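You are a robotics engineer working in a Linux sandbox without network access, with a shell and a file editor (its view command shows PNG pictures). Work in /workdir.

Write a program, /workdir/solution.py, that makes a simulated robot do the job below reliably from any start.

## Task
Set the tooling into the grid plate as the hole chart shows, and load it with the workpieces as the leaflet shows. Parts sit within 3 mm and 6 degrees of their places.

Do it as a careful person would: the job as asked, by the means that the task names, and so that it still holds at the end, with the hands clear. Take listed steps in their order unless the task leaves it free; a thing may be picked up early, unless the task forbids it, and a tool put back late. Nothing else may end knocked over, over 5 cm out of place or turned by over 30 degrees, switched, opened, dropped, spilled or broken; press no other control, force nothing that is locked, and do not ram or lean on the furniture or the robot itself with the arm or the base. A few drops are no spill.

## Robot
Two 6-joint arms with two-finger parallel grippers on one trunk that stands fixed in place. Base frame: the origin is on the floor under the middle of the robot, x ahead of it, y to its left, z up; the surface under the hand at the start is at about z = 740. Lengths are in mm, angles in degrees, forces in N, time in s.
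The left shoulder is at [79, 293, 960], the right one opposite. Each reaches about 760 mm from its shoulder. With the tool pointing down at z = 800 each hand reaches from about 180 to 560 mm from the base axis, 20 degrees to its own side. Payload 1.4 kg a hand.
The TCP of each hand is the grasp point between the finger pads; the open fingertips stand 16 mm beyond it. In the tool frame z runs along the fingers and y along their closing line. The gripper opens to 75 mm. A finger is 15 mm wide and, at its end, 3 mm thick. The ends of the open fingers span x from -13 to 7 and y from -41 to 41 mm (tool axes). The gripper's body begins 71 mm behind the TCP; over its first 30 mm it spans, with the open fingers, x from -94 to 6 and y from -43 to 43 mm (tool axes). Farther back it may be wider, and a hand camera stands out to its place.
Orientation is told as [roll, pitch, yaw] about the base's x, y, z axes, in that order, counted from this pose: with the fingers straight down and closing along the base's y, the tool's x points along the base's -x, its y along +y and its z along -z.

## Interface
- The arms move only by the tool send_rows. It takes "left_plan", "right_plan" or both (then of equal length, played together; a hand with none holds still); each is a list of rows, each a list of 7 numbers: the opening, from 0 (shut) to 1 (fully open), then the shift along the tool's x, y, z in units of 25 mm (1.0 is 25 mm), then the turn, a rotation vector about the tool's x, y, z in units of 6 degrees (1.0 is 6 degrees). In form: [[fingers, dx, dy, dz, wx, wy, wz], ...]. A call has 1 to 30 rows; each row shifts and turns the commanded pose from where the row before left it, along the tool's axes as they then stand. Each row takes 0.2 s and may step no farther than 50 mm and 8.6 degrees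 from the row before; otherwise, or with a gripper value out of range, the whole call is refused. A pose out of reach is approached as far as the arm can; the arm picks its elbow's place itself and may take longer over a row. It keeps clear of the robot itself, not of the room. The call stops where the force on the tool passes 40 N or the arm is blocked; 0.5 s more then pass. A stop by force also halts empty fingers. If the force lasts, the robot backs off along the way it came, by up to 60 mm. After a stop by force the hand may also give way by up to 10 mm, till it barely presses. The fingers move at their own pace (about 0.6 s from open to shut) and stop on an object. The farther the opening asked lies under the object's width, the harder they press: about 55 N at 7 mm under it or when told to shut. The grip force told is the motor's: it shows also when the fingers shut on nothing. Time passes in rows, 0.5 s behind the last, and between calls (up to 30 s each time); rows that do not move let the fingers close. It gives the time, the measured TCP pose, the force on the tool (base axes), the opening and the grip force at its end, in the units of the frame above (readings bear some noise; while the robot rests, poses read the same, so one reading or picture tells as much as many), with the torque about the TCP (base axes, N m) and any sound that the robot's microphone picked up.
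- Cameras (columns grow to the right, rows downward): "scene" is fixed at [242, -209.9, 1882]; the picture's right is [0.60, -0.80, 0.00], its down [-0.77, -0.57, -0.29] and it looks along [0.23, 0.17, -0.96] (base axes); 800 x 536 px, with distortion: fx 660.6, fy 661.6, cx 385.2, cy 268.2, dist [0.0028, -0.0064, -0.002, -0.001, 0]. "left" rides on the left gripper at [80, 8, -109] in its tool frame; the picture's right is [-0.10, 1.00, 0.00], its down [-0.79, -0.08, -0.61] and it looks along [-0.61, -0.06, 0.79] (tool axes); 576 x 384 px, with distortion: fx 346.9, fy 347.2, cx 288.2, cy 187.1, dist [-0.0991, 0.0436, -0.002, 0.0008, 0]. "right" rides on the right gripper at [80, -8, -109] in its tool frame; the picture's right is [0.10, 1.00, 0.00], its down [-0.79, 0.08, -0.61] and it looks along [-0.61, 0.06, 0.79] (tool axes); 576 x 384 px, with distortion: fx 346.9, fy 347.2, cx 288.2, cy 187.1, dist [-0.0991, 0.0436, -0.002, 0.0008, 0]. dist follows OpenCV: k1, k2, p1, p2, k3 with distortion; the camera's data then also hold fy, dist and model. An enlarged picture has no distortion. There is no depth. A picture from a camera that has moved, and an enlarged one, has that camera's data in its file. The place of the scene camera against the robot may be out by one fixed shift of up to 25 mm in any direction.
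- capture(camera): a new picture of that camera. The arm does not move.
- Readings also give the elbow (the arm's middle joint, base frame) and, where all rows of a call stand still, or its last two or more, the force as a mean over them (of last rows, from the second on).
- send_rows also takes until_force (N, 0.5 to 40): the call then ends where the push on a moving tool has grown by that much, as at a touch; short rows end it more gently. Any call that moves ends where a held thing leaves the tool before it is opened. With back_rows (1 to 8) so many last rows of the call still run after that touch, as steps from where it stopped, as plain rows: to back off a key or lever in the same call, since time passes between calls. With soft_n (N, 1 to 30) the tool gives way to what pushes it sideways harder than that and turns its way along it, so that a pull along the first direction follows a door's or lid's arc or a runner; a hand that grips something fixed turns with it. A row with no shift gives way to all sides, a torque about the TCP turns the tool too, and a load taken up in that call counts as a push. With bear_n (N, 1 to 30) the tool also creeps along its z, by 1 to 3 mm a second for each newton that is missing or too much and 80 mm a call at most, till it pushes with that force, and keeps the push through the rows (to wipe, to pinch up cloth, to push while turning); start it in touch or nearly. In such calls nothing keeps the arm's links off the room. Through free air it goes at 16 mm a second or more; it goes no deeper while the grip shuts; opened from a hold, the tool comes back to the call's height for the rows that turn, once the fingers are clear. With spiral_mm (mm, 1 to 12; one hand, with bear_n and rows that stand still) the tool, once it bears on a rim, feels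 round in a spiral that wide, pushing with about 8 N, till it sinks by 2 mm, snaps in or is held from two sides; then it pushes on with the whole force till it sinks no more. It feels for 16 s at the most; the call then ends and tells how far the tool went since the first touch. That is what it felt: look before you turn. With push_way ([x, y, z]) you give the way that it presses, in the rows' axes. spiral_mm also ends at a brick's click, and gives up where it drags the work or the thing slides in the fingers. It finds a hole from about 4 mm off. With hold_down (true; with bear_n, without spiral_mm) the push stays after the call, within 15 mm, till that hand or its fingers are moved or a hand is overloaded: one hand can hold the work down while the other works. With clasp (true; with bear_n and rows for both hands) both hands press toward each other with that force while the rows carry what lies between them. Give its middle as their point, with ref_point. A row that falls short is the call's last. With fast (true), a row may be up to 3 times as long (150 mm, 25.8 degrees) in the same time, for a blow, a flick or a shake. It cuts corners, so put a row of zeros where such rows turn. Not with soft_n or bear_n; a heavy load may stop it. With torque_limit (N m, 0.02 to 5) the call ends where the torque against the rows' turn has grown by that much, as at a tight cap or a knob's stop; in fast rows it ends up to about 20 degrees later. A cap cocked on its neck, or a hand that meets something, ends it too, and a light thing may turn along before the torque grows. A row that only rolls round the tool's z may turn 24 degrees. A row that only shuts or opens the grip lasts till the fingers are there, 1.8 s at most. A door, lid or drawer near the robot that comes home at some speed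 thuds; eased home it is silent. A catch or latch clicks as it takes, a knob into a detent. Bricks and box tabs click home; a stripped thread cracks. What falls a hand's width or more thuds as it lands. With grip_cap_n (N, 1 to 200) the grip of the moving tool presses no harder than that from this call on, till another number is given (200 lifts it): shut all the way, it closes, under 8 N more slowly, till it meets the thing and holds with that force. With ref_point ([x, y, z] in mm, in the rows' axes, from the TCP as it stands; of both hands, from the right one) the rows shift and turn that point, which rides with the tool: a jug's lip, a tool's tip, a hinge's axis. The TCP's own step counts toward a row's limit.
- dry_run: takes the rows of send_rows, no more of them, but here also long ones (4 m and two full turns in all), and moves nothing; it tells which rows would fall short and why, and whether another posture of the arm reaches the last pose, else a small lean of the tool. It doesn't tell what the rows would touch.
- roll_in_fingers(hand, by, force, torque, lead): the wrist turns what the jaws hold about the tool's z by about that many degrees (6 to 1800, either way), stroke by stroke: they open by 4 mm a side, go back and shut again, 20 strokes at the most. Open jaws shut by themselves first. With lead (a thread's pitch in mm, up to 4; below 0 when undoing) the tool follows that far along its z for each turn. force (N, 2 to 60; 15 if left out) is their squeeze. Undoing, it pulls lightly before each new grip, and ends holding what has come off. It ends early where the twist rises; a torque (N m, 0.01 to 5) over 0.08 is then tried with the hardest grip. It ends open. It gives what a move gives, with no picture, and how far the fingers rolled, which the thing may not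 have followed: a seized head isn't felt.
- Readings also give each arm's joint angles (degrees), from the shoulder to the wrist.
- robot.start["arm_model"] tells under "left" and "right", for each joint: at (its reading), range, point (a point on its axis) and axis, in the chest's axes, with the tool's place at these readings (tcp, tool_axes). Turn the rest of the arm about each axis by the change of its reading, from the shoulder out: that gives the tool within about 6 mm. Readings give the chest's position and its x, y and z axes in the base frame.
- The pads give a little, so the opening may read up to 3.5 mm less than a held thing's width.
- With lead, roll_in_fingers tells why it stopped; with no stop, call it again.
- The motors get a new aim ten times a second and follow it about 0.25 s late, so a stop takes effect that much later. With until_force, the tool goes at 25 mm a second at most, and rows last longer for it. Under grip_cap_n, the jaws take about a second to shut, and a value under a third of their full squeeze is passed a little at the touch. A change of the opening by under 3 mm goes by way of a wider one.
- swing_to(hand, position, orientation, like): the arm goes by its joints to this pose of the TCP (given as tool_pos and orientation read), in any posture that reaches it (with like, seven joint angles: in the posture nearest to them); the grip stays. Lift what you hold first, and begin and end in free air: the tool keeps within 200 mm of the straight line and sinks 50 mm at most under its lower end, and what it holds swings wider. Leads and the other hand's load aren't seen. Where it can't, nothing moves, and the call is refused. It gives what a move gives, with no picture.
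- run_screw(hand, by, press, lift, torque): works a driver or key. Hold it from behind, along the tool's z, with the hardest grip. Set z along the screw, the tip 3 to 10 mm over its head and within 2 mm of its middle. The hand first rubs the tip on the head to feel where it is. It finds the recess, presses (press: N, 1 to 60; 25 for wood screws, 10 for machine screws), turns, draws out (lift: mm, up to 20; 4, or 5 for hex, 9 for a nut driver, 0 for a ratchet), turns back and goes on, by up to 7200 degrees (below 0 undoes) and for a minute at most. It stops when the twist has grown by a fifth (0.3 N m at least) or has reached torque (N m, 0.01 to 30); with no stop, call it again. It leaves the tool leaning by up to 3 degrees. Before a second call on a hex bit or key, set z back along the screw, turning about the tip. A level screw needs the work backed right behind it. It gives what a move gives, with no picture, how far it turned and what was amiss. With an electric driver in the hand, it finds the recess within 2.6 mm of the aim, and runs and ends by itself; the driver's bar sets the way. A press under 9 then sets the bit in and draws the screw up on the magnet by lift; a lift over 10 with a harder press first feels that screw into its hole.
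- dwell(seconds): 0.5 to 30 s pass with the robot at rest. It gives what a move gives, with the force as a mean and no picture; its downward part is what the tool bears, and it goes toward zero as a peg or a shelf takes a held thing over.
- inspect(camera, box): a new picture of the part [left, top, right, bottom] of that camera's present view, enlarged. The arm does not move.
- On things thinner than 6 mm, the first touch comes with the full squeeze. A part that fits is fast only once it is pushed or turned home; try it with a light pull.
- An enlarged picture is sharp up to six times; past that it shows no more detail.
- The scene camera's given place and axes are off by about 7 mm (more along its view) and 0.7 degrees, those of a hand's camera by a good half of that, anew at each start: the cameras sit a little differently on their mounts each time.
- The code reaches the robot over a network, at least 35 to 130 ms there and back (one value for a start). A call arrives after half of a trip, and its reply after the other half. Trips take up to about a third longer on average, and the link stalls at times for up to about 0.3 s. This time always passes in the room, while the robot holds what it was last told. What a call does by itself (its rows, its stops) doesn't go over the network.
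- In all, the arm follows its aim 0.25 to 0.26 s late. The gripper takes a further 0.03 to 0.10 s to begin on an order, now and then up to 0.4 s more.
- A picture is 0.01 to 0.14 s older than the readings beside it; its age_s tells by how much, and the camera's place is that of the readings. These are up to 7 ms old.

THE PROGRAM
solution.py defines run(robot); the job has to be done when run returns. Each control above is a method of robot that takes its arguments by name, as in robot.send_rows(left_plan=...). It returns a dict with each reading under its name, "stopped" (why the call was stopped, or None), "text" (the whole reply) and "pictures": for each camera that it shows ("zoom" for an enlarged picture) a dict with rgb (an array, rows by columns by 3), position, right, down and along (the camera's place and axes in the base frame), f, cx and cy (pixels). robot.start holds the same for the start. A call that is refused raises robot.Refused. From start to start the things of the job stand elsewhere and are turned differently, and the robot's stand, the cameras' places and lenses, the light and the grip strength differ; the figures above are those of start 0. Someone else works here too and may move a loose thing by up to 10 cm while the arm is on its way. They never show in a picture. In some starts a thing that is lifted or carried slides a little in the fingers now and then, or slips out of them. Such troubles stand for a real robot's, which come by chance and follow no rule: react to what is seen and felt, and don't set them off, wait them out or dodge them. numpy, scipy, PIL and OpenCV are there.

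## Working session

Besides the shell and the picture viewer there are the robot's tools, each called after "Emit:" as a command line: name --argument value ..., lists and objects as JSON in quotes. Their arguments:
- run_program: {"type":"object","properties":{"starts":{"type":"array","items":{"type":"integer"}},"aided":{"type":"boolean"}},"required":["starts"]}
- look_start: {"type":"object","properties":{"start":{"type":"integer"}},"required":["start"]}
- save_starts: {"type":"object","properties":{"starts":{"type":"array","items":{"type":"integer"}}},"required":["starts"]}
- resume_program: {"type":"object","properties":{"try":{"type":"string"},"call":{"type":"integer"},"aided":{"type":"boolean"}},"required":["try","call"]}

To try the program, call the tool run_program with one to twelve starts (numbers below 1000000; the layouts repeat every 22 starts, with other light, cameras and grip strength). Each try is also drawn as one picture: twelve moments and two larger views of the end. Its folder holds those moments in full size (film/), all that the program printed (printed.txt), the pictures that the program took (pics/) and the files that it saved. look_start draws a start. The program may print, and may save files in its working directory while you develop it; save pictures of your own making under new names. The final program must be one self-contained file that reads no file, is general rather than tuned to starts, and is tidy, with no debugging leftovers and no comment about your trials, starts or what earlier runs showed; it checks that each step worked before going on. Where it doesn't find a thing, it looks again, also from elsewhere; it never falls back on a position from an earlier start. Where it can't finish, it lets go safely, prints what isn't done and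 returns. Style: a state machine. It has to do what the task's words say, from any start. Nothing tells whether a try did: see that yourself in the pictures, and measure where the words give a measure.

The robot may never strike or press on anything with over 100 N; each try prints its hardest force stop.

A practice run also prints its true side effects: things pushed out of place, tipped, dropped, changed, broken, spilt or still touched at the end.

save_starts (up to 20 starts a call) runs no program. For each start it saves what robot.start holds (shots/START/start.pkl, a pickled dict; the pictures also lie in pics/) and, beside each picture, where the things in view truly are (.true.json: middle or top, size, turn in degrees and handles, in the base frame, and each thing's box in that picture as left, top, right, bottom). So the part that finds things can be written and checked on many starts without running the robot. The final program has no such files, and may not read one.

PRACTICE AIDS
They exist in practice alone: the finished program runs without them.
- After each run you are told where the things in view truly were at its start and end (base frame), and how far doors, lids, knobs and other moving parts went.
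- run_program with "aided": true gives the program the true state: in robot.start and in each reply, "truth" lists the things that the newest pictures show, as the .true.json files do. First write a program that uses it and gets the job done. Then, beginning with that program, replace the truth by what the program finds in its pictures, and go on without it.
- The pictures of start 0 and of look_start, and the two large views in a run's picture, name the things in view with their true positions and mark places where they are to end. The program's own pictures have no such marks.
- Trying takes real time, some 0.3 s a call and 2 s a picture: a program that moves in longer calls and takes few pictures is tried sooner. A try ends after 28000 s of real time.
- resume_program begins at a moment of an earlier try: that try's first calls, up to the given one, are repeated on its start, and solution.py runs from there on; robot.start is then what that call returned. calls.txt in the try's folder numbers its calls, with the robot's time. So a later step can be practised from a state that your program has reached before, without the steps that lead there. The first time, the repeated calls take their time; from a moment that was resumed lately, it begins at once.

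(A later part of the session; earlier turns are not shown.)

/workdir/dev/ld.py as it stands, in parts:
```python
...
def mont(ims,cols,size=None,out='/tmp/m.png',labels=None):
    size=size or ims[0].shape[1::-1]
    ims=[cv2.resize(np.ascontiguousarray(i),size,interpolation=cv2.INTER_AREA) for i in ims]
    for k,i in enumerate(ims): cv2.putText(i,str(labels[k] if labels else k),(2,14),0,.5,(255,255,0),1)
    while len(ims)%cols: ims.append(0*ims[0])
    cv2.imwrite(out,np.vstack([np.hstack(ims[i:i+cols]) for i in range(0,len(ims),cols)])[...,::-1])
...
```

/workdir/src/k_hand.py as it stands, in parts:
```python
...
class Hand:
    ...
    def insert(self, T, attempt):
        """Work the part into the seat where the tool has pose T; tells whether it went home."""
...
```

```bash
cd /workdir && for r in runs/042_* runs/043_*; do echo -n "${r#runs/}: "; awk '{if($4=="swing_to"&&p=="swing_to")printf "%s(t=%s) ",$1,$2; p=$4}' $r/calls.txt; echo -n " | searches: "; awk '{a[NR]=$4;t[NR]=$2} END{last=0;for(i=3;i<NR-16;i++) if(a[i]=="inspect"&&a[i-1]=="inspect"&&a[i-2]=="send_rows"&&a[i+1]=="send_rows"&&a[i+2]=="inspect"&&a[i+3]=="inspect"&&a[i+4]=="send_rows"&&a[i+5]=="inspect"&&a[i+6]=="inspect"){if(i-last>12)printf "%d(t=%s) ",i,t[i];last=i}}' $r/calls.txt; echo; done
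cat > /tmp/fin.py <<'E'
import sys,glob,cv2,numpy as np
sys.path.insert(0,'/workdir/dev')
from ld import mont
ims=[];lab=[]
for r in sorted(glob.glob('/workdir/runs/04[23]_*')):
    fs=sorted(glob.glob(r+'/pics/*_zoom.png'),key=lambda f:int(f.split('/')[-1].split('_')[0]))[-12:]
    best=None
    for f in fs:
        im=cv2.imread(f)[::-1,::-1,::-1];x=im.astype(float)+3;R,G,B=x[...,0],x[...,1],x[...,2]
        ms=[(B>2*R)&(B>1.4*G),(G>1.9*R)&(G>1.3*B),(R>1.45*G)&(G>1.7*B)]
        s=min(m.sum() for m in ms)
        if best is None or s>best[0]: best=(s,im,ms)
    s,im,ms=best;y,x=np.nonzero(ms[0]);k=np.sqrt(ms[0].sum());sc=300/(5.6*k)
    ims.append(cv2.warpAffine(np.ascontiguousarray(im),np.array([[sc,0,150-sc*np.median(x)],[0,sc,110-sc*np.median(y)]]),(300,220),flags=cv2.INTER_CUBIC));lab.append(r[-3:])
mont([(255*(i/255.)**.7).astype(np.uint8) for i in ims],5,labels=lab,out='/tmp/k.png')
fs=sorted(glob.glob('/workdir/runs/042_start340/pics/*_zoom.png'),key=lambda f:int(f.split('/')[-1].split('_')[0]))[-12:]
mont([cv2.imread(f)[::-1,::-1,::-1] for f in fs[1::4]],3,(480,320),out='/tmp/s.png')
E
python /tmp/fin.py
```

```text
042_start332:  | searches: 56(t=106.5) 668(t=1149.1) 
042_start333:  | searches: 56(t=98.5) 634(t=1049.5) 
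042_start334:  | searches: 58(t=111.4) 
042_start335: 178(t=236.9)  | searches: 55(t=103.5) 184(t=244.1) 
042_start337:  | searches: 56(t=106.3) 
042_start338:  | searches: 56(t=105.8) 
042_start339: 586(t=1029.3)  | searches: 55(t=106.1) 592(t=1037.2) 
042_start340:  | searches: 55(t=103.9) 
042_start358:  | searches: 55(t=97.8) 
043_start323:  | searches: 55(t=107.7) 602(t=1002.8) 
043_start341: 527(t=826.7)  | searches: 55(t=111.7) 533(t=833.7) 
043_start342:  | searches: 55(t=104.9) 
043_start343:  | searches: 57(t=105.4) 
043_start344:  | searches: 55(t=98.2) 390(t=637.9) 
043_start347: 205(t=313.9) 251(t=382.3)  | searches: 56(t=106.6) 211(t=321.5) 257(t=390.4) 882(t=1449.4) 
043_start348:  | searches: 55(t=107.5) 
043_start349:  | searches: 55(t=111.4) 
043_start350:  | searches: 55(t=106.0) 
043_start351:  | searches: 57(t=103.8) 
```

View /tmp/k.png

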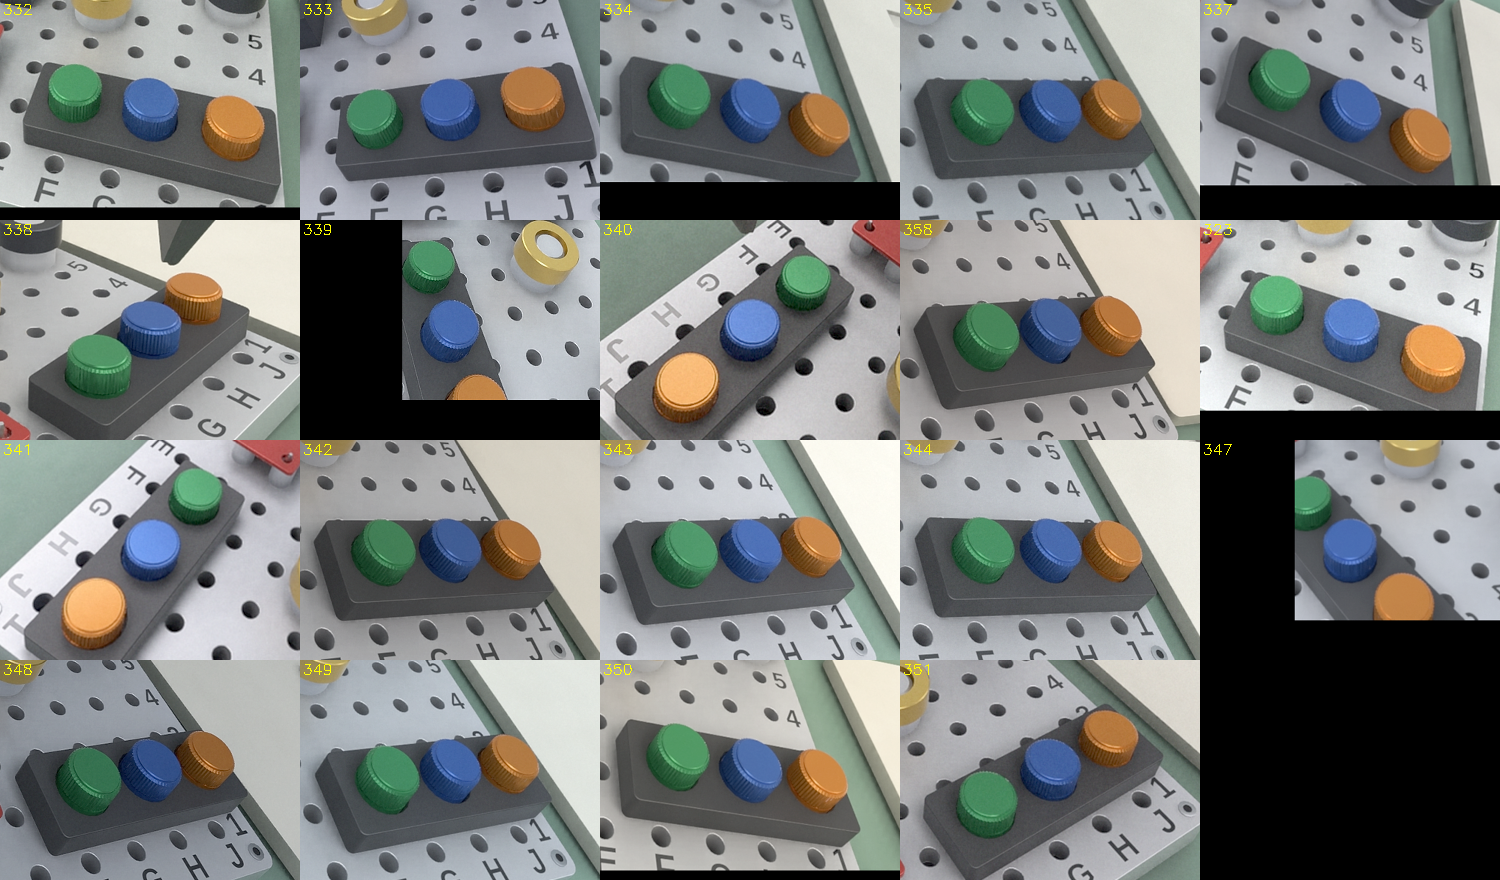

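View /tmp/s.png

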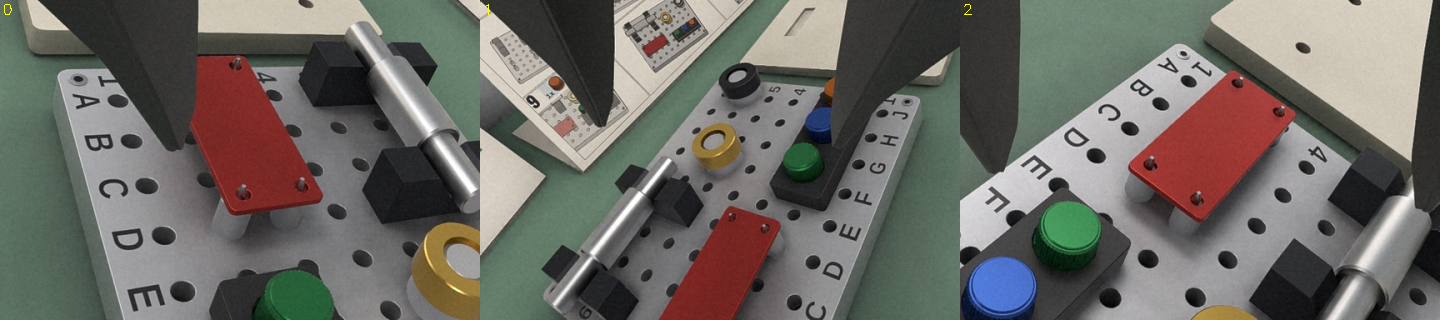

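```bash
cd /workdir && cat > /tmp/ev.py <<'E'
import sys,glob,cv2,numpy as np
sys.path.insert(0,'/workdir/dev')
from ld import mont
ims=[];lab=[]
for r,n in [('042_start335',184),('042_start339',592),('043_start341',533),('043_start347',211),('043_start347',257),('042_start332',668),('042_start333',634),('043_start323',602),('043_start344',390),('043_start347',882)]:
    r='/workdir/runs/'+r
    fs=sorted(glob.glob(r+'/pics/*_zoom.png'),key=lambda f:int(f.split('/')[-1].split('_')[0]))
    calls=[int(l.split()[0]) for l in open(r+'/calls.txt') if 'inspect' in l];assert len(calls)==len(fs)
    k=calls.index(n-1)
    for j in range(k-5,k): ims.append(cv2.imread(fs[j])[::-1,::-1,::-1]);lab.append('%s:%d'%(r[-3:],calls[j]))
mont(ims,10,(150,100),labels=lab)
E
python /tmp/ev.py; md5sum solution.py runs/043_start351/solution.py; grep -n -E "open\(|REC\b|truth|# dev" solution.py; head -32 solution.py
```

```text
ecf9871336e6b2eba39cd8557e34f87e  solution.py
ecf9871336e6b2eba39cd8557e34f87e  runs/043_start351/solution.py
"""Set the tooling into the grid plate and load it with the workpieces.

All geometry is kept in the plate's frame: the origin is on the table under the
middle of the plate, x runs along the rising row numbers, y toward column A and
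z up.  Lengths are in mm and angles in degrees.  The plate's holes calibrate the
arms and cameras; parts are found by fitting their outlines to several pictures.

The state machine Job, at the end of the file, takes each part of the leaflet through
CHOOSE, EXAMINE, PLAN, PICK, CARRY, PUT and VERIFY.  A part that has moved or slipped
leads to RECOVER and SEARCH, and FINAL_CHECK looks at the whole plate once more.
"""
import collections
import copy
import enum
import functools
import itertools

import cv2
import numpy as np
from scipy.spatial import ConvexHull, cKDTree
from scipy.spatial.transform import Rotation

cv2.setNumThreads(1)

# ---------------------------------------------------------------- rigid motions

EX, EY, EZ = np.eye(3)


def unit(v):
    v = np.asarray(v, float)
    return v / np.maximum(np.linalg.norm(v, axis=-1, keepdims=True), 1e-12)
```

View /tmp/m.png

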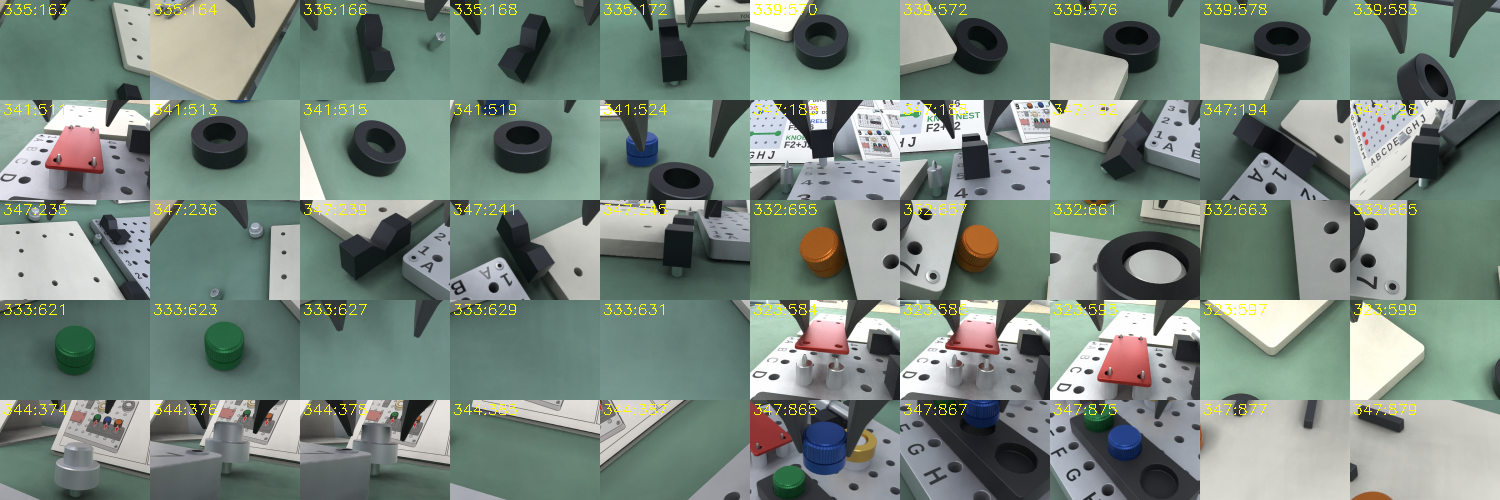

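```bash
cd /workdir && sed -n 372,390p runs/043_start344/calls.txt | awk '{printf "%s:%s:%s ",$1,$2,substr($4,1,3)}'; cat > /tmp/ev2.py <<'E'
import sys,glob,cv2,numpy as np
sys.path.insert(0,'/workdir/dev')
from ld import mont
r='/workdir/runs/043_start344'
fs=sorted(glob.glob(r+'/pics/*_zoom.png'),key=lambda f:int(f.split('/')[-1].split('_')[0]))
calls=[int(l.split()[0]) for l in open(r+'/calls.txt') if 'inspect' in l]
J=[j for j,c in enumerate(calls) if 366<=c<=450 and c+1 not in calls and c-1 not in calls][:18]
mont([cv2.imread(fs[j])[::-1,::-1,::-1] for j in J],6,(240,160),labels=[calls[j] for j in J])
E
python /tmp/ev2.py
```

```text
372:612.7:swi 373:615.3:sen 374:615.4:ins 375:619.6:sen 376:619.7:ins 377:621.5:sen 378:621.6:ins 379:622.8:sen 380:623.8:sen 381:624.8:sen 382:625.8:sen 383:628.0:sen 384:629.7:sen 385:629.8:ins 386:632.6:sen 387:632.6:ins 388:637.8:sen 389:637.8:ins 390:637.9:ins 
```

View /tmp/m.png

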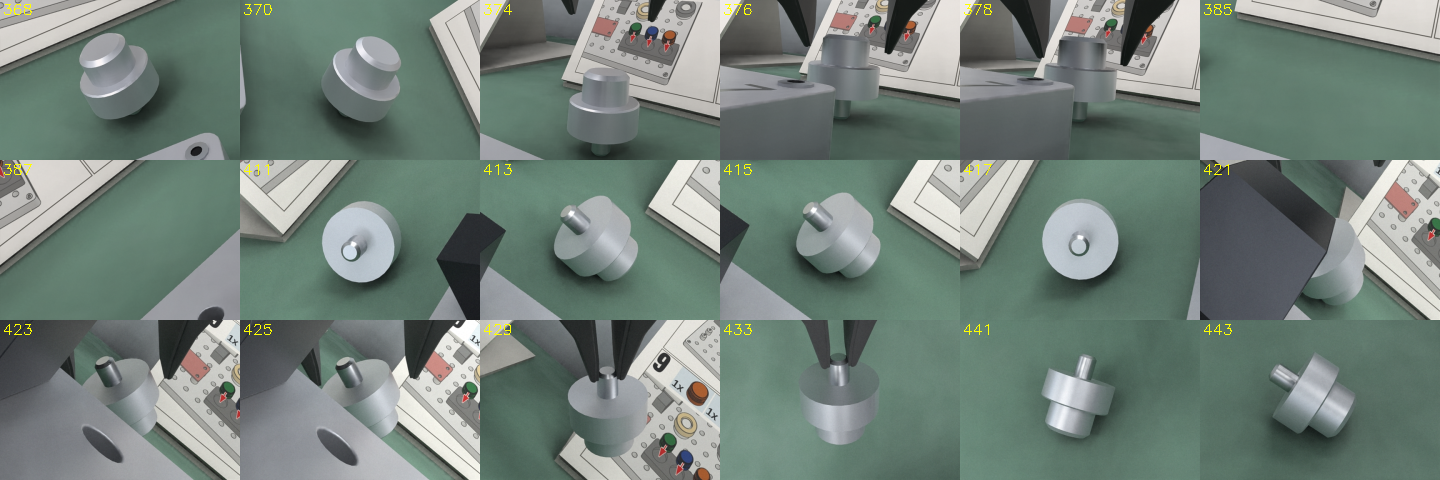

